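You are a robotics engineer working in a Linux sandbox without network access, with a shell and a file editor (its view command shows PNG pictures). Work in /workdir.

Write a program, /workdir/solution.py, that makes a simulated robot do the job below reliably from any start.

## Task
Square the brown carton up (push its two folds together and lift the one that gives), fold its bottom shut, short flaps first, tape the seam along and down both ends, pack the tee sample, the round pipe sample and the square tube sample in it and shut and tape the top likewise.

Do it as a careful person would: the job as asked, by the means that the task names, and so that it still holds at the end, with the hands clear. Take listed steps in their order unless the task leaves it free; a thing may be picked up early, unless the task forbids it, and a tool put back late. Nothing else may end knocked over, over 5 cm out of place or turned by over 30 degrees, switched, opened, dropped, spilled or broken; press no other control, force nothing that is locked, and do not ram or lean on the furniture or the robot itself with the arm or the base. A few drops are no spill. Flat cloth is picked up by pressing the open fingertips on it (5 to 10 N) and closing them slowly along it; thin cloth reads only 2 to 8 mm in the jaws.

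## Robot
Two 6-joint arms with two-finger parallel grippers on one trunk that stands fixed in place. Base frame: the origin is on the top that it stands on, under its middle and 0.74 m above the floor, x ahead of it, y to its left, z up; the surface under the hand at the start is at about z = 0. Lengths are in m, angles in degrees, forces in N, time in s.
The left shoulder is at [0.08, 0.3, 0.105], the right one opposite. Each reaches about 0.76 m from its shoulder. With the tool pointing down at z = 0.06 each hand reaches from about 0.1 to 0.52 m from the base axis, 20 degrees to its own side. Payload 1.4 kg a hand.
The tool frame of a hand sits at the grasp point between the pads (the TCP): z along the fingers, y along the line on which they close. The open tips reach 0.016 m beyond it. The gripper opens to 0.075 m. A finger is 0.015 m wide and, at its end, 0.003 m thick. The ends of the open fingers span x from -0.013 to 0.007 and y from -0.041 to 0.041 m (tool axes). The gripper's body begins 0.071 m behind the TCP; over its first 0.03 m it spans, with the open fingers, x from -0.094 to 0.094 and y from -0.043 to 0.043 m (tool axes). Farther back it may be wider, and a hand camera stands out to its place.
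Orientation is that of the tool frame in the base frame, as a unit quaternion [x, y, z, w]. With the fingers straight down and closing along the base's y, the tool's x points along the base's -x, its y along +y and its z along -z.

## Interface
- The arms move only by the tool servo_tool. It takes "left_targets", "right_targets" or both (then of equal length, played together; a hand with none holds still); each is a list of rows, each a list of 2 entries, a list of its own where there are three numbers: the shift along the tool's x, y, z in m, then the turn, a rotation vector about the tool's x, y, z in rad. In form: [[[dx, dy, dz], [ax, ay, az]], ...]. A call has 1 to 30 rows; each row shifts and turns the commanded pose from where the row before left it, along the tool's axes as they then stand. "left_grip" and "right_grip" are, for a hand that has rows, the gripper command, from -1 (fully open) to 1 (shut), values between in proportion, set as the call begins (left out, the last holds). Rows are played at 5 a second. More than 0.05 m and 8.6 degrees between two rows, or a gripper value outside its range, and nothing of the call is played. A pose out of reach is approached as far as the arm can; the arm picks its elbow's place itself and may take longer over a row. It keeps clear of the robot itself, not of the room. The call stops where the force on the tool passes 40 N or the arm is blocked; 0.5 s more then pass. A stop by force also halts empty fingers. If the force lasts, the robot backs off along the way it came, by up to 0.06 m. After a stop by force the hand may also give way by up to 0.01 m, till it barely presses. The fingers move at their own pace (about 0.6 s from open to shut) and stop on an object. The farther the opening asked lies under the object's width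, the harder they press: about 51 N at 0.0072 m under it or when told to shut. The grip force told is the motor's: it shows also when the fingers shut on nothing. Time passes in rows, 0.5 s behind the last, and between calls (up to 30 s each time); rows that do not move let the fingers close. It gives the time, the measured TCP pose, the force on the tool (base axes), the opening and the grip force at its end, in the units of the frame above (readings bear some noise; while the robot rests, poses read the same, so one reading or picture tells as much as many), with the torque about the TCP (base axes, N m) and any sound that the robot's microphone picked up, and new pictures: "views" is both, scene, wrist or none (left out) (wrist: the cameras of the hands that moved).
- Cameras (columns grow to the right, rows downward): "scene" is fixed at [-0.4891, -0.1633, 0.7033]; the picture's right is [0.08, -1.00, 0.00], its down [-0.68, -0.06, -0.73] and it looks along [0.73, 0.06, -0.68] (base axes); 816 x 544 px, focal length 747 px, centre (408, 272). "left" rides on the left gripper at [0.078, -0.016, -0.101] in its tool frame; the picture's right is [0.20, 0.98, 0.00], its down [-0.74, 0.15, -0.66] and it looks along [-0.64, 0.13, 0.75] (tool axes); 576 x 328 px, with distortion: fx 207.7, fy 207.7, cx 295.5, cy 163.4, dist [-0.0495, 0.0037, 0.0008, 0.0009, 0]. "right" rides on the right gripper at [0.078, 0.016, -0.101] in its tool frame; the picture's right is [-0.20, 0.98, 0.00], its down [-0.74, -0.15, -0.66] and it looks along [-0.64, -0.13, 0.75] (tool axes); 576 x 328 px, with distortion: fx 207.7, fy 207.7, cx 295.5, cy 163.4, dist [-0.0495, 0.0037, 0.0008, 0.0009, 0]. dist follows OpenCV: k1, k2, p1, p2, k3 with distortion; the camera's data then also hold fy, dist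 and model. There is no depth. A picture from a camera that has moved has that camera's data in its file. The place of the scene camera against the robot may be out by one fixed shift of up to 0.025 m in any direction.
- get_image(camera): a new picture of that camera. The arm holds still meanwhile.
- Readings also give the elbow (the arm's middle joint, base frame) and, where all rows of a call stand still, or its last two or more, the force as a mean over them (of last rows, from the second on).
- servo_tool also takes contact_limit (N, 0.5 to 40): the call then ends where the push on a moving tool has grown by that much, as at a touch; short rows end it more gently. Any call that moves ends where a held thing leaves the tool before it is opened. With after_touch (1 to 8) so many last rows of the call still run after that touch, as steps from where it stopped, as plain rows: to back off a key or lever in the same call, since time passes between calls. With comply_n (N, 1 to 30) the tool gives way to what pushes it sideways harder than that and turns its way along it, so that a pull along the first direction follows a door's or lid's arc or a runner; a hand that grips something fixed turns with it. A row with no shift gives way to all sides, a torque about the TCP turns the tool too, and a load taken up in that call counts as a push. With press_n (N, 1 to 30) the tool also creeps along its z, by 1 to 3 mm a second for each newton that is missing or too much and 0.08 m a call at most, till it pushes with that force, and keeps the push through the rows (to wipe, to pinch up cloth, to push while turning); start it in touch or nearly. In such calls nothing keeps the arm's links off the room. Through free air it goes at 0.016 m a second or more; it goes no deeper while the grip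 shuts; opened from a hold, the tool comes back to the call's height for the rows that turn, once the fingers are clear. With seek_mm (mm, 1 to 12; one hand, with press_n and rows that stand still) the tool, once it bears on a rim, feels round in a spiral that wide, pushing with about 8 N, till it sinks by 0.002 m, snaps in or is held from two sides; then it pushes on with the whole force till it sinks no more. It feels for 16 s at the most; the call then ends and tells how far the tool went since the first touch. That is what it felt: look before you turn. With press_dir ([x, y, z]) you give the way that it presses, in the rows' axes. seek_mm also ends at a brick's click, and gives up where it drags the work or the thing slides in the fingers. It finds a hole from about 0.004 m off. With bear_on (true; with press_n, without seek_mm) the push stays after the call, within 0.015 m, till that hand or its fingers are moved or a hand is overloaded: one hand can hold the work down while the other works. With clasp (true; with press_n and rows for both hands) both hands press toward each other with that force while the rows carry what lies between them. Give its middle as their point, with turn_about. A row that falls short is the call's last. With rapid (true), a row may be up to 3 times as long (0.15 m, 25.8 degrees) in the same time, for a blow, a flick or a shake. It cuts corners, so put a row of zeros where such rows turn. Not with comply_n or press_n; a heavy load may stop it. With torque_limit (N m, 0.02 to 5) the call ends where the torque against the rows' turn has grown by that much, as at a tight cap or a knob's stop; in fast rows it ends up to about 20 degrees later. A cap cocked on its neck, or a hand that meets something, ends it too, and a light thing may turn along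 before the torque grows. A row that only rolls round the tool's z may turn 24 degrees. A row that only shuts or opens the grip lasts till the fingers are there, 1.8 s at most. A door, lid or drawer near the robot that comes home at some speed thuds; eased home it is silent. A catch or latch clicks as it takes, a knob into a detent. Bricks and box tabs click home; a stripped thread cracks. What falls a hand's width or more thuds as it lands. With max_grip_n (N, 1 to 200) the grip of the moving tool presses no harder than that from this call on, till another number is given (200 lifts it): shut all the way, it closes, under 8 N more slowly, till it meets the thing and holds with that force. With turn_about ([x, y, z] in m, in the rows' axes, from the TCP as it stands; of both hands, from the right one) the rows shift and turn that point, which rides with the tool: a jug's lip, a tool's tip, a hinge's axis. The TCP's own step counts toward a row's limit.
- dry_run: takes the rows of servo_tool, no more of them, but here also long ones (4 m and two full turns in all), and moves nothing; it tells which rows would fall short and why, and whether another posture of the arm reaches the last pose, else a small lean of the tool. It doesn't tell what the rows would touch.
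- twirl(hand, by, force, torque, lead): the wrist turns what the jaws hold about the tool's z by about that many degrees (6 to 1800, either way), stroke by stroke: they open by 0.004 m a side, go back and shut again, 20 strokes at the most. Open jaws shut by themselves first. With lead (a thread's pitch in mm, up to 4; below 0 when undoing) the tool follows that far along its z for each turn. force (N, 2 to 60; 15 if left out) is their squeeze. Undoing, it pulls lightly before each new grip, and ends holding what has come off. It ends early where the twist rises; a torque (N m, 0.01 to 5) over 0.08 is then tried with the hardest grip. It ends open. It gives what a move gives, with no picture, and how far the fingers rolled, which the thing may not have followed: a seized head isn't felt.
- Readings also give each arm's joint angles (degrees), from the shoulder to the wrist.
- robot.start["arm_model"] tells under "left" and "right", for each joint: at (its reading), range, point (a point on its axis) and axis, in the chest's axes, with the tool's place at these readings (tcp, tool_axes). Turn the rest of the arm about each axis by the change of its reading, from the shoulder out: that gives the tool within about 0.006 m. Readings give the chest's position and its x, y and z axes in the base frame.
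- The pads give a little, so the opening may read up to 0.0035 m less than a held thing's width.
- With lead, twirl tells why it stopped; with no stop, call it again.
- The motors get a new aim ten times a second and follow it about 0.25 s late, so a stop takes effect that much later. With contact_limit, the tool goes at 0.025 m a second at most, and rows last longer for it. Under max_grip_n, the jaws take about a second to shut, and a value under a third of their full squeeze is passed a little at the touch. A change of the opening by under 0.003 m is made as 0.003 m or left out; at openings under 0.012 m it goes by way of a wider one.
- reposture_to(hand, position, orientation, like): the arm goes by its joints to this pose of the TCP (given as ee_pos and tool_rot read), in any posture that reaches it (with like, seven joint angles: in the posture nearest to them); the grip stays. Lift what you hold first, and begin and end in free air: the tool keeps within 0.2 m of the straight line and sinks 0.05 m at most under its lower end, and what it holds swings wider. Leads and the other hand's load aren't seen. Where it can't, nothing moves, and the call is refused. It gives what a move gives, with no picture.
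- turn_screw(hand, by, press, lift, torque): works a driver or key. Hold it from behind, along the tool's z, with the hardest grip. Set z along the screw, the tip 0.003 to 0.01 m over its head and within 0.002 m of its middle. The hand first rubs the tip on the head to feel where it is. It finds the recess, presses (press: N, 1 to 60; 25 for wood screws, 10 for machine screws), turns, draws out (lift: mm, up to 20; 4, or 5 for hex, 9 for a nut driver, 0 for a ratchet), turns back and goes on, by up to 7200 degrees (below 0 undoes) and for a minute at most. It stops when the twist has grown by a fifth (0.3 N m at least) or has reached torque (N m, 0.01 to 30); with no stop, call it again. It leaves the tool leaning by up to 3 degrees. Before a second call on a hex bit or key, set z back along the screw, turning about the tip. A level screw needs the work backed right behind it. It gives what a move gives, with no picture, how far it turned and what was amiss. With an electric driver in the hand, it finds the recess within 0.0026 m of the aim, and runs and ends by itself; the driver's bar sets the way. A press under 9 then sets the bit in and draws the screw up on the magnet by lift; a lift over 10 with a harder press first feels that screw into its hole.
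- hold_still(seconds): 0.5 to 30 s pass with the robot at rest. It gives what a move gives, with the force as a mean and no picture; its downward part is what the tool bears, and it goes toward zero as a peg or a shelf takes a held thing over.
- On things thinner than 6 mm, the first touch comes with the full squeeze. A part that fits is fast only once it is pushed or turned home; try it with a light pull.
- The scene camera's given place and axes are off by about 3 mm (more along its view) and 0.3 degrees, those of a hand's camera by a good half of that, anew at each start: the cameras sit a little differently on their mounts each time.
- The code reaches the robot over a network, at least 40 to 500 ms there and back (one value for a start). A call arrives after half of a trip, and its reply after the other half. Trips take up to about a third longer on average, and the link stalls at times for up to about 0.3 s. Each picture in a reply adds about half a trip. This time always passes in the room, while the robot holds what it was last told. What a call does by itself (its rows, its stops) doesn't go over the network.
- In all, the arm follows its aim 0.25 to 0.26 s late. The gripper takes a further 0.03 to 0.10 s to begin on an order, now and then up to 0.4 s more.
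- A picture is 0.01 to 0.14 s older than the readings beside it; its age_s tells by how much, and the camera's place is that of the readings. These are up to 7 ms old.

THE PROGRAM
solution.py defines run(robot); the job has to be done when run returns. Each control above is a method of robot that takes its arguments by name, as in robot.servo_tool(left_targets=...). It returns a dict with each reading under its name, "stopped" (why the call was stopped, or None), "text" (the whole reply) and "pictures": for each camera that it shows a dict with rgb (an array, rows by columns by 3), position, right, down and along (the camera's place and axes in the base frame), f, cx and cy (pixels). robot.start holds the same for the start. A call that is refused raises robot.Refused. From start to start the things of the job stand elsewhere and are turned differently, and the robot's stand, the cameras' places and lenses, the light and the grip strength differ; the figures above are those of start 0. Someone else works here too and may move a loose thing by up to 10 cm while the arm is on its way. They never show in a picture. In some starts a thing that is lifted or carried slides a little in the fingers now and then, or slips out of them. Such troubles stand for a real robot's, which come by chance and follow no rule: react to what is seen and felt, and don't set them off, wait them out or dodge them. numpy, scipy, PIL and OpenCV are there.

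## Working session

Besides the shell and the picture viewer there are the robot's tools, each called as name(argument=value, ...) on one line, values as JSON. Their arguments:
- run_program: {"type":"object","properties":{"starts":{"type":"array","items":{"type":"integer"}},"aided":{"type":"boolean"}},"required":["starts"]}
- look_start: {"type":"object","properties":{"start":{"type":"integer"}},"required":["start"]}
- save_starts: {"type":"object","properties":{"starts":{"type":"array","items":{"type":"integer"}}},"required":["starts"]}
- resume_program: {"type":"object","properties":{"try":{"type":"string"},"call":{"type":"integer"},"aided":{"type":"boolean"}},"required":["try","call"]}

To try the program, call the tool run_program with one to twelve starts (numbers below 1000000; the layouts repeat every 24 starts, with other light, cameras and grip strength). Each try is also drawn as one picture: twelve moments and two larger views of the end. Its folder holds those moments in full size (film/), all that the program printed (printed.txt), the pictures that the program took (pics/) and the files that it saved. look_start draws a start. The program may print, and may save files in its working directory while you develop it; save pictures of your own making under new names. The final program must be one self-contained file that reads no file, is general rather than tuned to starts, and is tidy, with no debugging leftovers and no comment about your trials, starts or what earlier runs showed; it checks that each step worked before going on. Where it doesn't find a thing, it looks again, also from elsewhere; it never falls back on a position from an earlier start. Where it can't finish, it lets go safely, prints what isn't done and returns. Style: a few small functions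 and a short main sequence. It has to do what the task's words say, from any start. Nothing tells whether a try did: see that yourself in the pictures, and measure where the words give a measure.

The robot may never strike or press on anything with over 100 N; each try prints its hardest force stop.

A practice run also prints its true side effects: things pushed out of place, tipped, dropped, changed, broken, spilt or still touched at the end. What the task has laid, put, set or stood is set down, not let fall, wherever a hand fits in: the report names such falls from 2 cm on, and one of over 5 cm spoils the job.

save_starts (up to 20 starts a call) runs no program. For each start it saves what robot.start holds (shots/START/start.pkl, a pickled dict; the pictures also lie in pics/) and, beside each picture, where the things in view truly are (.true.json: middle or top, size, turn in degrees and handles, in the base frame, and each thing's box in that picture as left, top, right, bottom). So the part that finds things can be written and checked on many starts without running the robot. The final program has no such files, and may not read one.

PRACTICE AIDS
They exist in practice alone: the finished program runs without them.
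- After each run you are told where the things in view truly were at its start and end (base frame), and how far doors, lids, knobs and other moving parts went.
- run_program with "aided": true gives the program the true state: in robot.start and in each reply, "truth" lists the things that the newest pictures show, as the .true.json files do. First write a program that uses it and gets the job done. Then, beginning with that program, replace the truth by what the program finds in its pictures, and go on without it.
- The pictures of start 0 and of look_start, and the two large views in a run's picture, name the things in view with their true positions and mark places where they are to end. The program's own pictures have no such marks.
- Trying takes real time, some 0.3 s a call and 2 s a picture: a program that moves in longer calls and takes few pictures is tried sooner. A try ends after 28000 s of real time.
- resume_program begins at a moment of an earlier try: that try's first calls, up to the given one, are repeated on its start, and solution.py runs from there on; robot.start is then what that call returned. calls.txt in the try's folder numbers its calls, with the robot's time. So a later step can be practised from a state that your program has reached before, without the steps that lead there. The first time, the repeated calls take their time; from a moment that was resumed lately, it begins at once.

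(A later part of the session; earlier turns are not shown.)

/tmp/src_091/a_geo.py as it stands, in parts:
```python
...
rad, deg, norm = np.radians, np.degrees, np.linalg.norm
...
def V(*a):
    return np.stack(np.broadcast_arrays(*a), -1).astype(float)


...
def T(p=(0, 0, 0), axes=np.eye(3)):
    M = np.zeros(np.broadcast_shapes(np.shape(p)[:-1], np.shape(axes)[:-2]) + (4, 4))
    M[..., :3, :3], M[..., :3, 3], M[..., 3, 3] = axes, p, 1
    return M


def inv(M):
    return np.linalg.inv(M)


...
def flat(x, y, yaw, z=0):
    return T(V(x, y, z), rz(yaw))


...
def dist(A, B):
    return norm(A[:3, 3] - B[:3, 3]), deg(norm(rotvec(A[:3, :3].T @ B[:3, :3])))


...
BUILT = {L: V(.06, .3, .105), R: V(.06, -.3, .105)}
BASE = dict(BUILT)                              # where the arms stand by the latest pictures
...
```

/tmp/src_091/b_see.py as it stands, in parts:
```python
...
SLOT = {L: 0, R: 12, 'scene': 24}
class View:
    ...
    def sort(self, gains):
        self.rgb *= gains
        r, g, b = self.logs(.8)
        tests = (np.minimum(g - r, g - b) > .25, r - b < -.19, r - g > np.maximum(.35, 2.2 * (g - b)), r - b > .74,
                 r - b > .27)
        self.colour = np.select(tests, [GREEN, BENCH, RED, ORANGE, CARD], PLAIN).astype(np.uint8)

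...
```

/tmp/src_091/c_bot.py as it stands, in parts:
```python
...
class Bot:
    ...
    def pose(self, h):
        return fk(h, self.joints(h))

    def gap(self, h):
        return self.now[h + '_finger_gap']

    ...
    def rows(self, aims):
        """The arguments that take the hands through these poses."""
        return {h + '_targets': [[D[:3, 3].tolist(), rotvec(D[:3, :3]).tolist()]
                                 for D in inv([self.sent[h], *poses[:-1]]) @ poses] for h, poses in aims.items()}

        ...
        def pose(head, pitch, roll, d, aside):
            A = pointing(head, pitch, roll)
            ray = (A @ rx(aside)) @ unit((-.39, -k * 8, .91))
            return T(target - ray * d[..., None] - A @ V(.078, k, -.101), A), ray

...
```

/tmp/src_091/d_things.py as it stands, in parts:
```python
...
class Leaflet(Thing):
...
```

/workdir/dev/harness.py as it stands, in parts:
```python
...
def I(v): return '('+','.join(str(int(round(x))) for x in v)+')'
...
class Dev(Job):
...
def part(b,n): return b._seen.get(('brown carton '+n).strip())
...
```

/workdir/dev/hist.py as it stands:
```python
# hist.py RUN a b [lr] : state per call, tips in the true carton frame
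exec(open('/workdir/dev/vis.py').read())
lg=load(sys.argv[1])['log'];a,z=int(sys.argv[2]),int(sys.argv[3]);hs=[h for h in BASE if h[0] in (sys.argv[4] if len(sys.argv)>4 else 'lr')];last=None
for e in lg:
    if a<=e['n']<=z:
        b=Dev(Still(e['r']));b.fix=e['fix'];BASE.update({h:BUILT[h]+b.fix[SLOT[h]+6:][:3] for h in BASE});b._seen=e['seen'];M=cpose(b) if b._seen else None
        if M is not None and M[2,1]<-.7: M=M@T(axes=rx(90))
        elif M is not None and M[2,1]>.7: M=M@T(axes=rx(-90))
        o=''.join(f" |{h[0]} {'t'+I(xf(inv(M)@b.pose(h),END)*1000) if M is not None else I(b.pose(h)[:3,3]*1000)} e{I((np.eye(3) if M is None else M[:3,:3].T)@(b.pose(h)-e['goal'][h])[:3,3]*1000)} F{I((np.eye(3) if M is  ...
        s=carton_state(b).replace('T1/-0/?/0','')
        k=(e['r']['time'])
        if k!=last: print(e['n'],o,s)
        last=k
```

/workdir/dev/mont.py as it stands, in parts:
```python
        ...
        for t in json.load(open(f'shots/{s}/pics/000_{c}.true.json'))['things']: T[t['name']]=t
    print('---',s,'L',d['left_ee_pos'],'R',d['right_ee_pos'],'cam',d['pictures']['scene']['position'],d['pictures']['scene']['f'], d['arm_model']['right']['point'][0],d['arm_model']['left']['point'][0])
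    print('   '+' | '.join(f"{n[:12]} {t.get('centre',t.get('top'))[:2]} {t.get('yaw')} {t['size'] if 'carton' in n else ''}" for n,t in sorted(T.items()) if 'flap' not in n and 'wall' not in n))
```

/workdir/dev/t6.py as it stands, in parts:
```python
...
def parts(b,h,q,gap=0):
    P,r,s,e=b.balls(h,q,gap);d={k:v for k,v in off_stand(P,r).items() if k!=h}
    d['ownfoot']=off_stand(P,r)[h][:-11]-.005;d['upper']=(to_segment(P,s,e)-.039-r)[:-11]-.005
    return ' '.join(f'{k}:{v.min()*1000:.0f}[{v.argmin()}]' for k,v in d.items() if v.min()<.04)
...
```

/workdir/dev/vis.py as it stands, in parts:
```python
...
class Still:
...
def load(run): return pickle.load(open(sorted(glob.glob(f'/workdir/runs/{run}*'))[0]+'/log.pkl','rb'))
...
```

View /workdir/viz/a.png

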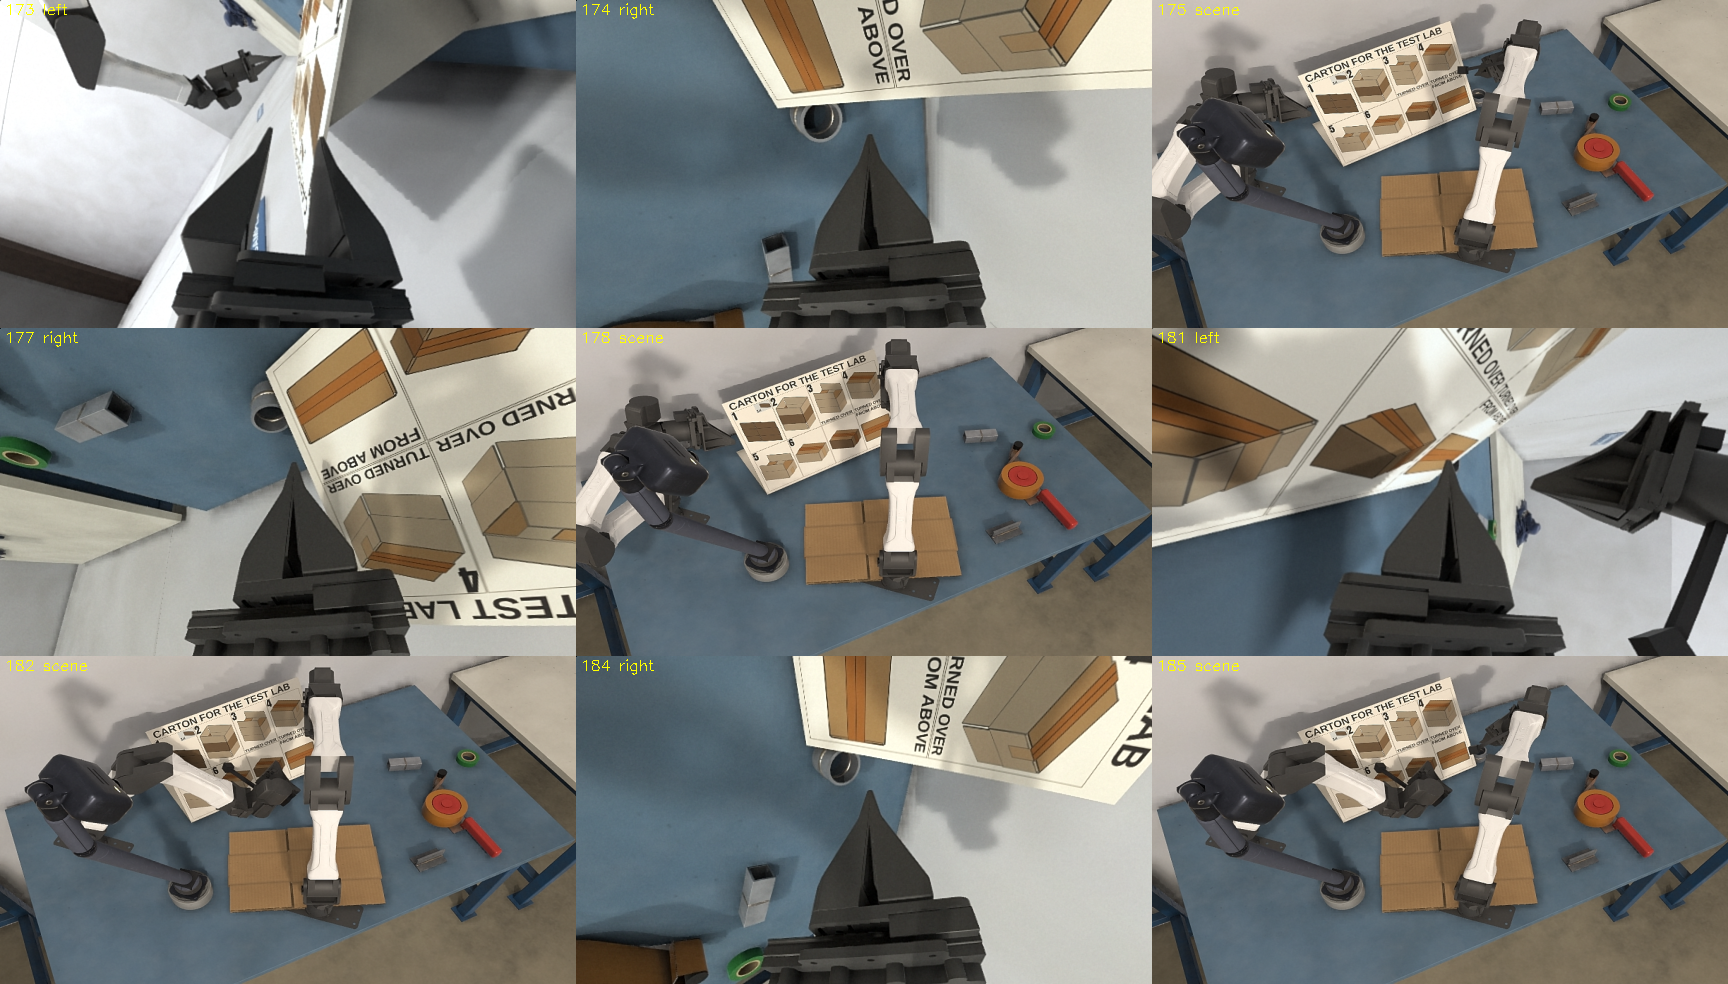

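```bash
cd /workdir && cat > /tmp/q.py <<'E'
exec(open('/workdir/dev/vis.py').read())
import re
for d in sorted(x for p in ('087','088','091') for x in glob.glob('/workdir/runs/'+p+'*')):
    txt=open(d+'/printed.txt').read();m=re.findall(r'#(\d+) edge \|(.)',txt)
    if not m: continue
    lg={e['n']:e for e in pickle.load(open(d+'/log.pkl','rb'))['log']};o=''
    for n,h in m:
        e=lg.get(int(n)) or lg[int(n)-1];h=L if h=='l' else R;b=Dev(Still(e['r']));b.fix=e['fix'];BASE.update({k:BUILT[k]+b.fix[SLOT[k]+6:][:3] for k in BASE});b._seen=e['seen'];t=part(b,'leaflet') or [x for x in (b._seen.values() if isinstance(b._seen,dict) else b._seen) if 'leaflet' in str(x.get('name'))][0]
        M=flat(*t['centre'][:2],t.get('yaw',t.get('turn',0)))@Leaflet.parts[0]
        o+=f" {h[0]}{b.gap(h)*1000:.1f}{I((inv(M)@b.pose(h))[:3,3]*1000)}"
    print(d.split('/')[-1],o)
E
grep -n "def part" -A6 dev/harness.py; grep -n "def truth_x\|def true" -A8 dev/harness.py | head -30; sed -n 1,60p dev/harness.py | cut -c1-220
```

```text
66:def part(b,n): return b._seen.get(('brown carton '+n).strip())
67-def W(b):
68-    for k in('left','right','back'):
69-        t=part(b,k+' wall')
70-        if t: return 180-t['now'] if k=='back' else t['now']
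71-    return 90
72-def cpose(b):
94:def true_x(b,t):
95-    if t.name=='carton':
96-        M=cpose(b)
97-        if M is None: return None
98-        w=W(b) if (M[2,2]>.7 or M[2,1]>.7) else 180-W(b)
99-        p=M[:3,3]-(0 if t.height else M[:3,0]*.075*np.cos(rad(w)));return V(*p[:2],yaw_of(M),w)
100-    k=[v for n,v in b._seen.items() if t.name in n and not t.name=='carton']
101-    return V(*k[0]['centre'][:2],k[0].get('yaw',0)) if k else None
102-_find=find

# ---- development harness (not part of the final program)
import pickle,time,base64,zlib,traceback
np.set_printoptions(precision=4,suppress=True,linewidth=200)
def I(v): return '('+','.join(str(int(round(x))) for x in v)+')'
MM=V(1000,1000,1)
def pack_(o):
    if isinstance(o,Thing): return ('THING',type(o).__name__,{k:pack_(v) for k,v in o.__dict__.items() if k not in('shapes',)})
    if isinstance(o,dict): return {k:pack_(v) for k,v in o.items()}
    if isinstance(o,list): return [pack_(v) for v in o]
    if isinstance(o,tuple) and o and isinstance(o[0],Thing): return [pack_(v) for v in o]
    return o
def unpack(o):
    if isinstance(o,tuple) and len(o)==3 and isinstance(o[0],str) and o[0]=='THING': t=globals()[o[1]].__new__(globals()[o[1]]);t.__dict__.update(unpack(o[2]));return t
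    if isinstance(o,dict): return {k:unpack(v) for k,v in o.items()}
    if isinstance(o,list): return [unpack(v) for v in o]
    return o
class Dev(Job):
    done=0
    @property
    def last(s): return LAST
    def oops(s,e):
        print('TROUBLE',f'#{s.n}',e,[f'{f.name}:{f.lineno}' for f in traceback.extract_tb(e.__traceback__)][1:-1]);s._oops=getattr(s,'_oops',0)+1
        if s._oops>OOPS: raise KeyError('enough')
    def __init__(s,robot,state=None):
        Job.__init__(s,robot);s.n=0;s.truth={};s._log=[];s._views=[];s._marks={}
        if state and state['bias'][L].ndim==1: state['bias']={h:np.zeros((2,6)) for h in BASE}
        if state: state.pop('r',0);state.pop('seen',0);s.__dict__.update(unpack(state));BASE.update({h:BUILT[h]+s.fix[SLOT[h]+6:][:3] for h in BASE})
        if s.held: s.held=(s.samples.get(s.held[0].name,s.gun),s.held[1])
        s.note(s.now)
    def note(s,r):
        if 'truth' not in r and 'time' not in r: return
        s._seen={t['name']:t for t in r.get('truth',[]) or []};s.truth.update(s._seen)
    def snap(s):
        d=pack_({k:v for k,v in s.__dict__.items() if k not in('robot','now') and not k.startswith('_')})
        d['seen']=s._seen;d['r']={k:v for k,v in s.now.items() if k not in('pictures','truth','text')};return pickle.loads(pickle.dumps(d))
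    def mark(s,name): s._marks[name]=s.snap();print(f'== {name} @{s.n} t{s.now["time"]:.0f}',carton_state(s))
    def call(s,control,**a):
        if s.now['time']>TCAP: raise KeyError('enough time')
        r=Job.call(s,control,**a);s.n+=1;s.note(r)
        msg=[l for l in r.get('text','').split('\n') if 'out of reach' in l or 'stopped' in l or 'sound' in l or ('heard' in l and 'rip' not in l and 'snap' not in l)]
        if control=='dry_run' and ('short by' in r['text'] or not hasattr(s,'_dry')): s._dry=1;print('   dry',r['text'][:200].replace('\n',' '));msg=0
        if msg: print(f'   >>#{s.n}',[l[:40]+'..'+l[-110:] if len(l)>160 else l for l in msg])
        s._log.append(pickle.loads(pickle.dumps(dict(n=s.n,seen=s._seen,r={k:v for k,v in s.now.items() if k not in('pictures','truth','text')},goal=s.goal,fix=s.fix,push=s.push,sent=s.sent,side=s.side,bias=s.bias))));re
    def view(s,name,picture):
        v=Job.view(s,name,picture);v.n=s.n
        if SAVE: s._views.append((s.n,name,dict(picture,rgb=cv2.imencode('.png',picture['rgb'])[1]),dict(s.snap(),bare=0,inland=0)))
        return v
    def play(s,paths,grips=(),**o):
        for h,p in paths.items():
            q,m=ik(h,p)
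            if m.min()<0: print('! reach',h,I(q[m.argmin()]),round(m.min(),1),int(m.argmin()),len(p))
            keep=s.load[h];s.load[h]=keep[:0];c=s.room(h,q,skip=[k for k in s.solids if k not in('leaflet','wall')]+['arm'],tips=.05).min();s.load[h]=keep
            if c<-.005: print(f'! room #{s.n}',h,round(c,3))
        Job.play(s,paths,grips)
    def force(s,h): return np.array(s.now.get(h+'_mean force',s.now[h+'_wrist_force']))
    def say(s,tag,*hs):
        print(f'#{s.n} {tag}',*[f'|{h[0]} p{I(s.pose(h)[:3,3]*1000)} e{I((s.pose(h)-s.goal[h])[:3,3]*1000)} a{I(deg(rotvec(s.pose(h)[:3,:3]@s.goal[h][:3,:3].T)))} F{I(s.force(h))} g{s.gap(h)*1000:.0f}' for h in hs],carto
    def gunsay(s,Q,a,roller):
        o='';t=s._seen.get('red tape gun');M=cpose(s) if s._seen and 'MOCK' not in globals() else None
```

```bash
cd /workdir && cat > /tmp/q.py <<'E'
exec(open('/workdir/dev/vis.py').read())
import re
for d in sorted(x for p in ('087','088','091') for x in glob.glob('/workdir/runs/'+p+'*')):
    txt=open(d+'/printed.txt').read();m=re.findall(r'#(\d+) edge \|(.)',txt)
    if not m: continue
    lg={e['n']:e for e in pickle.load(open(d+'/log.pkl','rb'))['log']};o=''
    for n,h in m:
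        n=int(n);e=lg.get(n) or lg[n-1];h=L if h=='l' else R;b=Dev(Still(e['r']));b.fix=e['fix'];BASE.update({k:BUILT[k]+b.fix[SLOT[k]+6:][:3] for k in BASE})
        t=next(lg[k]['seen']['leaflet'] for k in range(n,0,-1) if k in lg and 'leaflet' in lg[k]['seen'])
        M=flat(*t['centre'][:2],t['yaw'])@Leaflet.parts[0]
        o+=f" {h[0]}{b.gap(h)*1000:.1f}{I((inv(M)@b.pose(h))[:3,3]*1000)}"
    print(d.split('/')[-1].replace('_start','s'),o)
E
python3 /tmp/q.py; python3 dev/hist.py 091_start9 44 53 l | cut -c1-100
```

```text
087s10  l2.7(-195,9,160)
087s16  l2.7(-201,17,166)
087s19  l2.6(-201,10,156)
087s2  l2.8(-199,6,92)
087s20  l2.7(-204,7,110)
087s4  l2.7(-208,10,235)
087s9  l2.8(-200,7,154)
088s11  l2.7(-208,5,97) l2.7(-209,12,118)
088s12  l2.6(-200,8,159)
088s14  l2.6(-196,7,132)
088s15  l2.7(-198,7,144) l2.7(-200,6,125)
088s20  l2.7(-203,8,112)
088s4  l2.3(-222,12,216)
088s7  l2.8(-215,11,220) l2.8(-198,8,158)
091s10  l2.7(-196,7,123) l2.7(-198,4,127)
091s12  l2.6(-203,9,171) l2.6(-199,12,178)
091s16  l2.7(-201,16,163) l2.7(-199,13,157)
091s19  l2.6(-203,5,159) l2.6(-211,11,194) l0.0(-229,1,218) l2.9(-202,7,211)
091s2  l2.8(-201,7,83) l2.8(-200,12,160)
091s22  r2.8(203,7,122) r2.8(195,7,113)
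091s23  l2.7(-206,10,206)
091s9  l0.0(-204,-2,205) l0.0(-202,-2,224) l0.0(-221,1,191) l0.0(-203,-8,208) l0.0(-220,-3,216) l0.0(-205,-10,224) l0.0(-211,-10,191) l0.0(-202,-8,197) l0.0(-221,-5,180) l0.0(-201,-7,209) l0.0(-202,-9,186) l0.0(-200,-5,199)
44  |l t(-322,221,189) e(0,0,-1) F(-3,1,3) g30 W2.0 C(164,-227,6)(-67,0,0)
45  |l t(-322,221,191) e(0,0,1) F(-3,2,5) g30 W2.0 C(164,-227,6)(-67,0,0)
46  |l t(-290,231,181) e(1,-1,4) F(-3,1,4) g30 W2.0 C(163,-227,6)(-67,0,0)
47  |l t(-290,232,180) e(2,0,3) F(-2,2,5) g30 W2.0 C(163,-227,6)(-67,0,0)
48  |l t(-292,234,179) e(0,2,2) F(2,-3,4) g30 W2.0 C(163,-227,6)(-67,0,0)
49  |l t(-291,233,179) e(1,1,2) F(-3,0,5) g30 W2.0 C(163,-227,6)(-67,0,0)
50  |l t(-291,233,179) e(1,1,2) F(-3,0,4) g30 W2.0 C(163,-227,6)(-67,0,0)
51  |l t(-294,234,170) e(-2,2,-6) F(-1,1,3) g0 W2.0 C(163,-227,6)(-67,0,0)
52  |l t(-293,233,171) e(-1,1,-6) F(-1,2,5) g30 W2.0 C(163,-227,6)(-67,0,0)
53  |l t(-327,221,189) e(-1,1,-3) F(3,0,-5) g30 W2.0 C(164,-227,6)(-67,0,0)
```

```bash
cd /workdir && sed -n '/def outline/,$p' src/b_see.py; grep -n "screens" src/*.py
```

```text
def outline(view, shapes, poses):
    """The marks that lie on a visible border of colours: numbers, inner colours and outward ways in the picture."""
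    P, eye = marks(shapes, poses), view.pose[:3, 3]
    ways = np.concatenate([s.ways @ M[:3, :3].T for s, M in zip(shapes, poses)])
    mine = np.concatenate([[s.colour] * len(s.points) for s in shapes])
    side = np.cross(P - eye, ways)
    side *= (norm(P - eye, axis=1) / view.lens['f'] / (norm(side, axis=1) + 1e-9))[:, None]
    colour, depth = cast(shapes, poses, eye, P + V(-3, -.2, .2, 3)[:, None, None] * side)
    same, here = colour == mine, abs(depth - 1) < .008 / norm(P - eye, axis=1)
    sign = (same[0] & same[1] & here[1] & ~same[2] & ~same[3]) * 1 - (same[3] & same[2] & here[2] & ~same[1] & ~same[0])
    keep = np.flatnonzero(sign)
    keep = keep[~view.hidden(P[keep])]
    uv = view.pixels(P[keep])
    along = view.pixels(P[keep] + ways[keep] * 1e-3) - uv
    out = along[:, ::-1] * (1, -1) / (norm(along, axis=1)[:, None] + 1e-9)
    out *= np.sign(((view.pixels(P[keep] + side[keep] * sign[keep, None]) - uv) * out).sum(1))[:, None]
    return keep, mine[keep], uv, out


def borders(view, uv, out, mine, reach):
    """How far along the outward ways the colours end, and where they clearly do."""
    t = np.arange(-reach - 5, reach + 6)
    spots = uv[:, None] + t[:, None] * out[:, None]
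    inside = (view.at(view.colour, spots, 99) == mine[:, None]) * 1.
    inside[view.at(view.robot, spots) == 0] = .5
    step = sum(np.roll(inside, k, 1) - np.roll(inside, -k, 1) for k in (1, 2, 3, 4))[:, 5:-5]
    i = (step - abs(t[5:-5]) / reach).argmax(1)
    spots = np.float32(uv[:, None] + (t[5 + i, None] + np.arange(-3, 4))[..., None] * out[:, None])
    rgb = cv2.remap(view.rgb, spots, None, cv2.INTER_LINEAR)
    rgb = rgb - .7 * rgb.mean(-1, keepdims=True)
    drop = (rgb[:, 0] - rgb[:, -1])[:, None]
    share = np.clip(((rgb - rgb[:, -1:]) * drop).sum(-1) / ((drop * drop).sum(-1) + 1), 0, 1)
    return t[5 + i] + share.sum(1) - 3.2, step.max(1) >= 3


def refine(views, shapes, place, x, spread, play):
    """Fits the numbers x, known to within their spread (a covariance), to the outlines in the views.

    place(x) gives the poses of the shapes and of the cameras; play is how far off the outlines may be at first.
    Gives x, its spread and the share of outline met."""
    prior, start, x = inv(spread), x, x.copy()
    for stage in np.geomspace(play, .0015, int(3 * np.log(play / .0015))):
        poses, cameras = place(x)
        found = []
        for view, view.pose in zip(views, cameras):
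            keep, mine, uv, out = outline(view, shapes, poses)
            if len(keep):
                reach = int(4 + stage * view.lens['f'] / norm(poses[0][:3, 3] - view.pose[:3, 3]))
                off, clear = borders(view, uv, out, mine, reach)
                found.append((view, keep, out, (uv * out).sum(1) + off, clear, reach))
        if not found:
            return start, spread, 0

        def misses(x):
            poses, cameras = place(x)
            P = marks(shapes, poses)
            return np.concatenate([(view.pixels(P[keep], cameras[views.index(view)]) * out).sum(1) - seen
                                   for view, keep, out, seen, _, _ in found])

        clear = np.concatenate([f[4] for f in found])
        width = np.concatenate([np.full(len(f[1]), f[5] / 2 - .8) for f in found])
        miss, steps = misses(x), np.sqrt(np.diag(spread)) * 1e-3
        J = np.array([(misses(x + d) - miss) / d.max() for d in np.diag(steps)]).T
        change = np.zeros(len(x))
        for _ in range(6):
            weight = clear / (1 + ((miss + J @ change) / width) ** 2) ** 2 / 4
            known = J.T @ (J * weight[:, None]) + prior
            change = -np.linalg.solve(known, J.T @ (weight * miss) + prior @ (x - start))
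        x += change
    return x, inv(known), (clear & (abs(miss + J @ change) < 2)).sum() / (len(miss) + 10)


def suit(views, probes, poses):
    """How well the colours in the views suit a thing at each of the poses. A probe is points and a score per colour."""
    total = np.zeros(len(poses))
    for view in views:
        for points, scores in probes:
            P = xf(poses, points)
            uv = view.pixels(P)
            free = view.at(view.robot, uv) > norm(P - view.pose[:3, 3], axis=-1)
            total += (V(*scores)[view.at(view.colour, uv)] * free).mean(1)
    return total
src/b_see.py:19:        self.robot, self.screens = np.full(self.rgb.shape[:2], 9, np.float32), []
src/b_see.py:76:        behind = [entry(*screen, eye, P - eye) < 1 for screen in self.screens]
src/d_things.py:180:        view.screens = [] if isinstance(thing, (Carton, Leaflet)) else b.solids.get('carton', [])
src/i_tape.py:118:        view.screens = []
```

```bash
cd /workdir && cat src/h_flaps.py
```

```text
# ---------------------------------------------------------------- folding the flaps

RIGHT, FAR, LEFT, NEAR = range(4)


def spot(c, i, angle, reach=.057, along=0):
    """A frame on the outside of upper flap i (or of its wall): x out of the card, z away from the hinge."""
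    return c.poses(c.x)[i] @ T(V(WALL / 2, 0, HINGE[i]), ry(-angle)) @ T((WALL / 2, along, reach))


def poke(c, F, off, angles, at=END):
    """The tool pose that has this point of the fingers over the spot F."""
    return T(xf(F, X * off), c.pose[:3, :3] @ pointing(*angles)) @ T(-at)


def finger_way(b, h, i, end, along, usual, span, gap=0, other=None):
    """Gives the pose of a finger on flap i for any angle, such that the hand clears the flaps on either side."""
    c, start = b.carton, b.carton.x[4 + i]
    beside = [part for k, part in enumerate(c.solids(c.x)) if (k - i) % 2 and k % 4 != LEFT]

    def pose(angle, off, x):
        return poke(c, spot(c, i, angle, .057 + 2 * off * (gap > 0), along), off, x, END + Y * gap / 2)

    def room(*x):
        poses = [pose(start, .02, x)] + [pose(a, 0, x) for a in np.linspace(start, end, 4)]
        gaps = [b.apart(h, ik(h, M)[0], [other], 0) + .015 for M in poses[2:] if other is not None]
        return np.min(gaps + [b.fit(h, poses, ('carton', 'arm'), gap, beside),
                              skim(h, poses[0][..., :3, :3], spot(c, i, end)[:3, 0]) / 800 + .02], 0)

    best = choose(room, usual, span, .015)
    print('#way', h, I(best), round(float(room(*best)), 3))
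    return lambda angle, off=0: pose(angle, off, best)


STANCE = {LEFT: ((0, 12, 0), (2, 25, 2), .06), RIGHT: ((135, 25, 0), (45, 40, 150), 0),
          NEAR: ((90, 42, 0), (45, 40, 150), 0)}      # of a hand that backs up a wall: angles, their span, opening


def backstop(b, h, i, along, others):
    """Gives the pose of the fingertips by wall i, clear of the other hand at these poses."""
    c, (usual, span, gap) = b.carton, STANCE[i]
    F = spot(c, i, 0, -.016, along)

    def room(*x):
        poses = [poke(c, F, off, x) for off in (0, .02)]
        return np.min([b.fit(h, poses, ('carton', 'arm'), gap, force=-7 * F[:3, 0]),
                       b.apart(h, ik(h, poses[0])[0], others, 0), skim(h, poses[0][..., :3, :3], F[:3, 0]) / 800], 0)

    best = choose(room, usual, span, .015)
    print('#stop', h, I(best), round(float(room(*best)), 3))
    return lambda off: poke(c, F, off, best)


def sprung(angle):
    """Where a flap comes to rest that has been held at this angle."""
    return .78 * angle - 25


def bend(b, h, i, way, end, force, answer, firm, gap=0):
    """Folds flap i under a finger and holds it till the crease has set.

    The other hand meets the force with answer; the hands in firm keep their places against it."""
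    c, other, start = b.carton, OTHER[h], b.carton.x[4 + i]
    b.move(h, way(start, .004), .008)
    b.settle(h)
    angles = np.linspace(start, end, int((end - start) / 14) + 2)
    for a, z in zip(angles, angles[1:]):
        F = -spot(c, i, min(z, 120))[:3, 0] * force * min(1, .45 + (z - start) / 55)
        b.push = {h: [(F, END + Y * gap / 2)], other: [(answer(F), END)]}
        b.follow({h: [way(k) for k in np.linspace(a, z, 4)[1:]], **{k: [b.goal[k]] for k in firm}}, .006, 2)
    for _ in range(2):
        b.hold(28)
    b.say('held', h, other)
    b.relax(h, *firm)
    free = sprung(end) - 10
    b.play({h: [way(a) for a in np.arange(end, free, -4)] + [way(free, .015)], other: [b.goal[other]]})


def check_flap(b, i, end):
    """Looks whether flap i has stayed folded. Where a long one has not, the short ones have been in its way."""
    c = b.carton
    angles = (sprung(end), 25, 3) if i in (FAR, NEAR) else (sprung(end), 3)
    b.carton = see(b, *[c.folded(i, a) for a in angles])
    if i in (FAR, NEAR) and b.carton.x[4 + i] < 30:
        b.carton.x[[4 + LEFT, 4 + RIGHT]] = 75
    elif dist(c.pose, b.carton.pose)[0] > .025:         # the carton has given way instead
        b.carton.x[4 + i] = min(b.carton.x[4 + i], 75)


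def fold_against(b, h, i, wall, end, force, along, usual, span, gap=0):
    """Folds flap i with one hand while a fingertip of the other backs the carton up at this wall."""
    other, start = OTHER[h], b.carton.x[4 + i]

    def plan():
        way = finger_way(b, h, i, end, along, usual, span, gap)
        stop = backstop(b, other, wall, -along, [way(a) for a in np.linspace(start, end, 4)])
        ways[:] = way, stop
        return {other: stop(.02), h: way(start, .02)}

    ways = []
    approach(b, b.carton, plan, {h: gap, other: STANCE[wall][2]})
    bring(b, plan())
    b.settle(L, R)
    (way, stop), out = ways, spot(b.carton, wall, 0)[:3, 0]
    b.move(other, stop(.001), .008)
    bend(b, h, i, way, end, force, lambda F: -out * .8 * max(0, F @ out), [other], gap)
    b.move(other, stop(.02), .01)
    if h == L and i == LEFT:                             # the hand hides that flap
        withdraw(b, L)
    check_flap(b, i, end)


def by_far_flap(c, back):
    """Jaws on the left edge of the far flap while that still stands up."""
    return poke(c, spot(c, FAR, c.x[4 + FAR], .022, .083 + back), -WALL / 2, (0, 30, 0))


def fold_pinched(b, i, end, force, usual, span):
    """The right hand folds flap i while the left one holds the carton by its far flap."""
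    def plan():
        ways[:] = [finger_way(b, R, i, end, .02, usual, span, other=by_far_flap(b.carton, 0))]
        return {L: by_far_flap(b.carton, .045), R: ways[0](b.carton.x[4 + i], .02)}

    ways = []
    approach(b, b.carton, plan, {L: .04, R: 0})
    bring(b, plan())
    b.settle(L, R)
    b.move(L, by_far_flap(b.carton, 0), .01)
    b.settle(L)
    b.grip(L, 1)
    b.say('pinch', L)
    if b.gap(L) < .0012:
        raise Trouble('the far flap was missed')
    bend(b, R, i, ways[0], end, force, lambda F: F * (-.8, -.8, 0), [L])
    b.grip(L, jaws(.035))
    b.move(L, by_far_flap(b.carton, .045), .01)
    check_flap(b, i, end)


def on_top(c, x, y, z, head, pitch):
    """Fingers on the shut flaps."""
    return tip(c.pose, V(x, y, c.height + HINGE[FAR] + WALL / 2 + .003 + z), head, pitch, 0)


def fold_held(b, i, end, force, usual, span):
    """The right hand folds flap i while the left one holds the carton down by its far flap."""
    def holding(z):
        return on_top(b.carton, -.04, .033, z, 0, 48 - 170 * z)

    def plan():
        ways[:] = [finger_way(b, R, i, end, .012, usual, span, other=holding(0))]
        return {L: holding(.065), R: ways[0](b.carton.x[4 + i], .02)}

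    ways = []
    approach(b, b.carton, plan, {L: 0, R: 0})
    bring(b, plan())
    b.settle(L, R)
    b.move(R, ways[0](b.carton.x[4 + i]), .008)
    for z, push in ((.035, 0), (.02, 4), (.008, 8), (0, 13), (0, 17)):
        b.push[L] = [(-Z * push, END)]
        b.move(L, holding(z), .005)
    b.say('down', L)
    if (b.goal[L] - b.pose(L))[2, 3] > .025:
        raise Trouble('the left hand has slipped off the carton')
    bend(b, R, i, ways[0], end, force, lambda F: F * (-.6, -.6, 0) - 17 * Z, [])
    b.relax(L)
    b.move(L, holding(.065), .006)
    check_flap(b, i, end)


def fold_free(b, i, end, force, usual, span):
    """The right hand folds flap i of a carton that its load holds in place."""
    def plan():
        ways[:] = [finger_way(b, R, i, end, 0, usual, span)]
        return {R: ways[0](b.carton.x[4 + i], .02)}

    ways = []
    withdraw(b, L)
    approach(b, b.carton, plan, {R: 0})
    bring(b, plan())
    b.settle(R)
    bend(b, R, i, ways[0], end, force, lambda F: 0 * F, [])
    b.relax(L)
    check_flap(b, i, end)


def shut(b):
    """Folds the upper flaps in. The short ones go first, and well past flat, since they spring back."""
    for _ in range(14):
        flaps, loaded = b.carton.x[4:], b.carton.height == UPRIGHT
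        if flaps[RIGHT] > 35:
            slide(b, TAPING if loaded else FOLDING, (.025, 7))
        if flaps[RIGHT] < 35:
            fold_against(b, R, RIGHT, LEFT, 120, 7, 0, (20, 70, 0), (50, 15, 180))
        elif flaps[LEFT] < 35:
            fold_against(b, L, LEFT, RIGHT, 98, 6.5, 0, (0, 62, 0), (20, 15, 20))
        elif flaps[LEFT] < 85 and loaded:
            fold_free(b, LEFT, 152, 7, (107, 76, 90), (60, 25, 180))
        elif flaps[LEFT] < 85:
            fold_against(b, R, LEFT, LEFT, 152, 7, 0, (107, 76, 90), (60, 25, 180))
        elif flaps[RIGHT] < 85 and loaded:
            fold_free(b, RIGHT, 155, 7, (20, 70, 0), (50, 15, 180))
        elif flaps[RIGHT] < 85:
            fold_pinched(b, RIGHT, 155, 7, (20, 70, 0), (50, 15, 180))
        elif flaps[FAR] < 38:
            fold_against(b, L, FAR, NEAR, 92, 10, .03, (0, 40, 0), (10, 22, 10), .04)
        elif flaps[NEAR] < 38:
            fold_held(b, NEAR, 92, 10, (75, 38, 0), (40, 30, 150))
        else:
            return
    raise Trouble('the flaps do not stay folded')
```

```bash
cd /workdir && awk '/== s9/{f=1} f' runs/091_start1/printed.txt | tail -42 | cut -c1-210 | sed 's/ g0//g; s/W87.5 B[^ ]* //'
```

```text
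#way right (12,67,1) 0.014
#1167 find carton 3v 0.70 (332,-207,-55,87,70,-2,94,2)  err (1,0)(0,0)
#way right (14,67,1) 0.014
#1183 held |r p(375,-274,59) e(-2,2,-5) a(1,1,0) F(-4,2,0) |l p(91,73,338) e(-1,-1,-3) a(0,0,-1) F(0,0,0) T94/158/-0/0 C(331,-206,52)(-55,0,90)
#1187 find carton 3v 0.78 (332,-206,-55,87,96,-2,94,1) err (2,0)(0,0)
#way left (0,40,0) 0.02
#stop right (84,38,71) 0.015
#1194 find carton 3v 0.83 (331,-207,-55,87,96,-2,94,2)  err (0,-1)(0,-1)
#way left (0,40,0) 0.02
#stop right (81,38,68) 0.015
#1220 held |l p(311,-171,116) e(6,-1,1) a(0,-1,1) F(1,-1,9) g40 |r p(238,-238,95) e(-3,0,-3) a(0,1,0) F(0,0,-1) T94/96/90/0 C(330,-205,52)(-54,0,90)
#1225 find carton 3v 0.79 (330,-206,-55,86,96,51,94,3) err (0,-1)(0,-1)
#way right (77,37,21) 0.015
#1231 find carton 3v 0.83 (332,-205,-54,87,96,52,94,2)  err (2,0)(0,0)
#way right (75,37,22) 0.015
   >>#1242 ['stopped in row 1 (left hand): the arm was blocked (hand on something outside); the commanded pose is now the measured one']
TROUBLE #1244 stopped in row 1 (left hand): the arm was blocked (hand on something outside); the commanded pose is now the measured one ['shut:1875', 'fold_held:1828', 'move:644', 'play:2448']
#1251 find carton 3v 0.68 (338,-203,-55,89,96,53,94,1)  err (8,3)(-1,2)
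#1254 find carton 3v 0.61 (338,-202,-55,89,96,54,94,1) err (8,3)(-1,2)
#1254 find carton 3v 0.62 (338,-202,-55,89,96,55,94,1) err (8,3)(-1,2)
#1254 find carton 3v 0.61 (338,-202,-55,89,96,55,94,1) err (8,3)(-1,2)
#1254 find carton 3v 0.63 (338,-202,-55,89,96,56,94,1) err (8,3)(-1,2)
#way right (76,36,23) 0.015
#1259 find carton 3v 0.81 (332,-204,-54,88,96,54,94,1)  err (1,1)(0,0)
#way right (76,37,22) 0.015
   >>#1270 ['stopped in row 1 (left hand): the arm was blocked (hand on something outside); the commanded pose is now the measured one']
TROUBLE #1272 stopped in row 1 (left hand): the arm was blocked (hand on something outside); the commanded pose is now the measured one ['shut:1875', 'fold_held:1828', 'move:644', 'play:2448']
#1279 NOT FOUND carton 3v
#1282 find carton 5v 0.70 (334,-205,-53,88,96,54,94,3)  err (4,1)(1,0)
#1285 find carton 3v 0.74 (334,-204,-54,88,96,54,94,3) err (4,1)(0,0)
#1285 find carton 3v 0.76 (334,-204,-54,87,96,55,94,3) err (4,1)(0,0)
#1285 find carton 3v 0.78 (335,-204,-54,87,96,55,94,2) err (5,1)(0,0)
#1285 find carton 3v 0.78 (335,-204,-54,87,96,56,94,2) err (5,1)(0,0)
#way right (76,37,21) 0.015
#1290 find carton 3v 0.68 (333,-204,-55,88,96,55,94,1)  err (3,1)(-1,0)
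#way right (77,37,22) 0.015
   >>#1303 ['stopped in row 1 (left hand): the arm was blocked (hand on something outside); the commanded pose is now the measured one']
TROUBLE #1305 stopped in row 1 (left hand): the arm was blocked (hand on something outside); the commanded pose is now the measured one ['shut:1875', 'fold_held:1828', 'move:644', 'play:2448']
ENOUGH
== end @1305 t1906 T94/96/90/2 C(330,-205,52)(-54,0,90)

                                                                                                                                                                                                                  
```

```bash
cd /workdir && python3 dev/hist.py 091_start1 1234 1243 l | cut -c1-100 | sed 's/W87.5 B[^ ]* //'; cat dev/lagq.py; python3 dev/lagq.py 091_start1 1237 1242 l; for s in 2 6 10 12 16 19 22; do grep " down |" runs/091_start$s/printed.txt | tail -2 | cut -c1-75; done; grep " down |" runs/091_start1/printed.txt | tail -1 | cut -c1-75; python3 dev/lagq.py 091_start1 620 627 l
```

```text
1234  |l t(-40,34,117) e(0,0,-4) F(-1,-2,-5) g0 W87.4 B?/90/?/? T94/96/53/0 C(330,-205,52)(-54,0,90)
1235  |l t(-41,33,122) e(-1,-2,1) F(9,0,2) g0 W87.4 B?/90/?/? T94/96/53/0 C(330,-205,52)(-54,0,90)
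1236  |l t(-40,33,119) e(0,-1,-2) F(1,1,5) g0 W87.4 B?/90/?/? T94/96/53/0 C(330,-205,52)(-54,0,90)
1237  |l t(-40,33,119) e(0,-1,-2) F(1,0,4) g0 W87.4 B?/90/?/? T94/96/53/2 C(330,-205,52)(-54,0,90)
1238  |l t(-40,34,91) e(-1,-1,0) F(-11,0,-4) g0 W87.4 B?/90/?/? T94/96/54/2 C(330,-205,52)(-54,0,90)
1239  |l t(-46,35,64) e(-6,1,-12) F(-10,1,0) g0 W87.4 B?/90/?/? T94/96/77/2 C(330,-205,52)(-54,0,90)
1240  |l t(-46,35,52) e(-6,0,-12) F(-8,0,4) g0 W87.4 B?/90/?/? T94/96/90/2 C(330,-205,52)(-54,0,90)
1241  |l t(-48,36,50) e(-8,1,-6) F(-7,0,12) g0 T94/96/90/2 C(330,-205,52)(-54,0,90)
1242  |l t(-46,34,53) e(-6,-1,-3) F(-3,-1,1) g0 T94/96/90/2 C(330,-205,52)(-54,0,90)
1243  |l t(-45,33,54) e(0,0,1) F(0,0,1) g0 T94/96/90/2 C(330,-205,52)(-54,0,90)
# lagq.py RUN a b h: commanded minus read, per call
exec(open('/workdir/dev/vis.py').read())
lg=load(sys.argv[1])['log'];a,z=int(sys.argv[2]),int(sys.argv[3]);h={'l':L,'r':R}[sys.argv[4]];last=None
for i,e in enumerate(lg):
    if a<=e['n']<=z and e['r']['time']!=last:
        last=e['r']['time'];b=Dev(Still(e['r']));S=lg[i+1]['sent'][h] if i+1<len(lg) else e['sent'][h];M=b.reading(h)
        print(e['n'],f't{last:.0f}','p',I(M[:3,3]*1000),'cmd-read',I((S-M)[:3,3]*1000),f'{dist(S,M)[0]*1000:.0f}mm {dist(S,M)[1]:.0f}d','q',I(b.read_joints(h)),'dq',I((ik(h,S)[0]-b.read_joints(h))*10),'F',I(b.force(h)),str(e['r']['stopped'])[:30] if e['r']['stopped'] else '')
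1237 t1808 p (343,-128,166) cmd-read (2,-2,-12) 13mm 1d q (-57,21,80,32,0,3) dq (-1,11,8,-12,-4,8) F (1,-1,4) 
1238 t1810 p (343,-126,141) cmd-read (0,-2,-7) 7mm 2d q (-57,25,78,35,0,3) dq (0,16,-16,14,5,1) F (-6,9,-4) 
1239 t1811 p (341,-121,117) cmd-read (-9,8,-22) 25mm 5d q (-56,28,76,39,0,3) dq (1,22,-2,31,13,-5) F (-5,9,0) 
1240 t1812 p (340,-121,106) cmd-read (-19,23,-44) 53mm 11d q (-56,30,75,40,0,3) dq (2,38,8,62,14,-7) F (-5,7,4) 
1241 t1813 p (340,-119,105) cmd-read (-33,42,-73) 90mm 18d q (-57,31,74,42,0,3) dq (3,64,22,94,19,-9) F (-4,6,12) 
1242 t1814 p (340,-122,107) cmd-read (0,0,0) 0mm 0d q (-57,31,73,42,0,3) dq (0,0,0,0,0,0) F (-2,2,1) stopped in row 1 (left hand): 
#587 down |l p(294,-136,190) e(-4,6,-6) a(3,1,0) F(-3,6,16) g0 W89.9 B95/95
#1268 down |l p(332,-139,115) e(-4,8,-7) a(3,2,0) F(-4,6,18) g0 W87.5 B?/90
#475 down |l p(291,-131,189) e(-4,6,-7) a(3,1,0) F(-4,6,15) g0 W91.3 B94/95
#1132 down |l p(327,-142,114) e(-7,4,-8) a(2,2,-1) F(-3,6,16) g0 W87.5 T92/
#472 down |l p(292,-128,188) e(-4,6,-8) a(3,1,0) F(-2,2,17) g0 W89.6 B95/96
#1049 down |l p(328,-138,114) e(-3,8,-8) a(2,1,0) F(-4,5,16) g0 W87.5 B?/90
#563 down |l p(300,-129,189) e(-2,8,-7) a(3,1,0) F(-3,6,13) g0 W90.5 B94/95
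#1276 down |l p(327,-141,115) e(-3,7,-7) a(2,2,0) F(-4,5,15) g0 W87.5 B?/90
#498 down |l p(307,-123,190) e(-3,10,-6) a(3,1,1) F(-3,4,16) g0 W90.5 B93/9
#1285 down |l p(324,-146,115) e(-2,10,-6) a(3,1,0) F(-4,7,16) g0 W87.5 B?/9
#608 down |l p(302,-138,187) e(-4,4,-9) a(3,2,0) F(-5,7,13) g0 W88.6 B98/95
#1523 down |l p(323,-140,114) e(-8,7,-7) a(2,3,0) F(-2,2,17) g0 W87.4 B?/90
#484 down |l p(292,-128,187) e(-4,8,-8) a(3,2,-1) F(-2,3,15) g0 W87.5 B95/9
#1275 down |l p(325,-134,113) e(-9,4,-8) a(2,3,-1) F(-3,5,16) g0 W87.5 T92/
#526 down |l p(299,-130,189) e(0,8,-6) a(3,0,0) F(-3,5,15) g0 W88.0 B94/95/
620 t935 p (302,-152,241) cmd-read (-3,-1,11) 12mm 2d q (-63,25,57,51,-6,-3) dq (-2,-10,-3,-5,4,-7) F (2,-3,1) 
621 t936 p (313,-154,222) cmd-read (-1,2,-3) 3mm 1d q (-62,33,46,60,-4,-3) dq (3,6,-9,13,6,-8) F (-7,11,-9) 
622 t938 p (310,-150,204) cmd-read (-5,9,-28) 30mm 6d q (-62,35,45,62,-4,-3) dq (4,25,1,35,10,-9) F (-3,4,2) 
623 t939 p (309,-146,180) cmd-read (-15,23,-42) 50mm 10d q (-62,34,53,58,-4,-3) dq (3,19,31,50,13,-7) F (4,-8,14) 
624 t940 p (309,-146,178) cmd-read (-22,36,-74) 85mm 17d q (-62,31,57,54,-4,-3) dq (5,51,39,80,18,-8) F (0,-4,17) 
625 t942 p (309,-148,183) cmd-read (0,0,0) 0mm 0d q (-62,31,57,54,-4,-4) dq (0,0,0,0,0,0) F (-2,2,1) stopped in row 1 (left hand): 
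626 t943 p (311,-152,188) cmd-read (-2,4,-5) 7mm 2d q (-62,31,57,53,-4,-4) dq (0,3,1,11,0,1) F (0,1,1) 
627 t943 p (313,-156,192) cmd-read (-4,7,-9) 12mm 3d q (-62,31,57,52,-4,-4) dq (0,3,2,22,0,0) F (0,1,2) 
```

```bash
cd /workdir && cat > /tmp/q.py <<'E'
exec(open('/workdir/dev/vis.py').read())
for d in sorted(x for p in ('091',) for x in glob.glob('/workdir/runs/'+p+'*')):
    lg=pickle.load(open(d+'/log.pkl','rb'))['log'];rows=[];last=None
    for i,e in enumerate(lg[:-1]):
        r=e['r']
        if r['time']==last: continue
        last=r['time'];S=lg[i+1]['sent'][L];M=T(r['left_ee_pos'],Rotation.from_quat(r['left_tool_rot']).as_matrix())
        F=V(*r['left_wrist_force']);l,a=dist(S,M)
        if l>.095 and not r['stopped']: rows.append((l-norm(F)/230,l,a,norm(F),e['n']))
    rows.sort(reverse=True)
    print(d.split('/')[-1].replace('_start','s'),len(rows),' '.join(f'#{n}:{l*1000:.0f}mm/{a:.0f}d/{F:.0f}N' for _,l,a,F,n in rows[:3]),'max',max([int(r[1]*1000) for r in rows]+[0]))
E
python3 /tmp/q.py; grep -h "blocked" runs/091_start1/calls.txt runs/091_start19/calls.txt | cut -c1-250 | head; sed -n '/^def hold_seam/,/^def stroke/p' src/i_tape.py
```

```text
091s1 58 #731:97mm/22d/14N #723:97mm/22d/14N #715:97mm/22d/14N max 103
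091s10 65 #1053:116mm/23d/17N #1064:115mm/22d/17N #1062:115mm/22d/17N max 116
091s12 97 #1276:119mm/22d/17N #1277:119mm/22d/17N #1279:121mm/22d/17N max 121
091s13 69 #715:101mm/22d/14N #717:101mm/22d/14N #727:101mm/22d/14N max 129
091s16 99 #1314:115mm/22d/17N #1303:115mm/22d/17N #1288:115mm/22d/17N max 119
091s19 100 #1531:121mm/23d/16N #1537:119mm/22d/16N #1530:122mm/23d/17N max 122
091s2 118 #1273:122mm/23d/18N #1272:122mm/23d/18N #1284:121mm/22d/18N max 123
091s22 85 #1280:118mm/22d/16N #1294:117mm/22d/16N #1279:117mm/22d/16N max 120
091s23 60 #513:103mm/21d/15N #609:104mm/20d/15N #532:104mm/21d/15N max 104
091s3 35 #583:106mm/21d/14N #584:106mm/21d/14N #586:106mm/21d/16N max 113
091s6 85 #1134:118mm/23d/17N #1135:119mm/23d/17N #1133:117mm/22d/17N max 119
091s9 0  max 0
def hold_seam(b):
    """The open left hand presses both long flaps flat, and leans against the gun that is to come."""
    c = b.carton
    b.move(L, on_top(c, -.04, 0, .045, 0, 42), .01)
    for z, ahead, down, gap in ((.025, 0, 4, .06), (.01, .5, 10, .049), (0, 2, 15, .042),
                                (0, 3, 17 if c.height == UPRIGHT else 19, .042)):
        b.push[L] = [(c.pose[:3, :3] @ V(ahead, 0, -down), END)]
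        b.play({L: line(b.goal[L], on_top(c, -.04, 0, z, 0, 45), .004)}, {L: jaws(gap)})
    b.say('hold', L)
    b.carton = see(b, c.but(upper=np.full(4, 90)))


def hold_aside(b):
    """The left hand makes way for the gun, and holds the carton down by its far edge."""
    c = b.carton
    b.relax(L)
    b.move(L, on_top(c, -.04, 0, .03, 0, 45), .01)
    angles = choose(lambda *x: b.fit(L, [on_top(c, -.035, .06, z, *x) for z in (0, .03)], ('carton', 'arm')),
                    (-48, 40), (12, 10), .004)
    print('#aside', I(angles))
    b.move(L, on_top(c, -.035, .06, .03, *angles), grip=1)
    b.settle(L)
    b.move(L, on_top(c, -.035, .06, 0, *angles), .008)
    for share in (.5, 1):
        b.press(L, c.pose[:3, :3] @ V(-2.5, 0, -16) * share)
    b.say('side', L)


def stroke(b):
```

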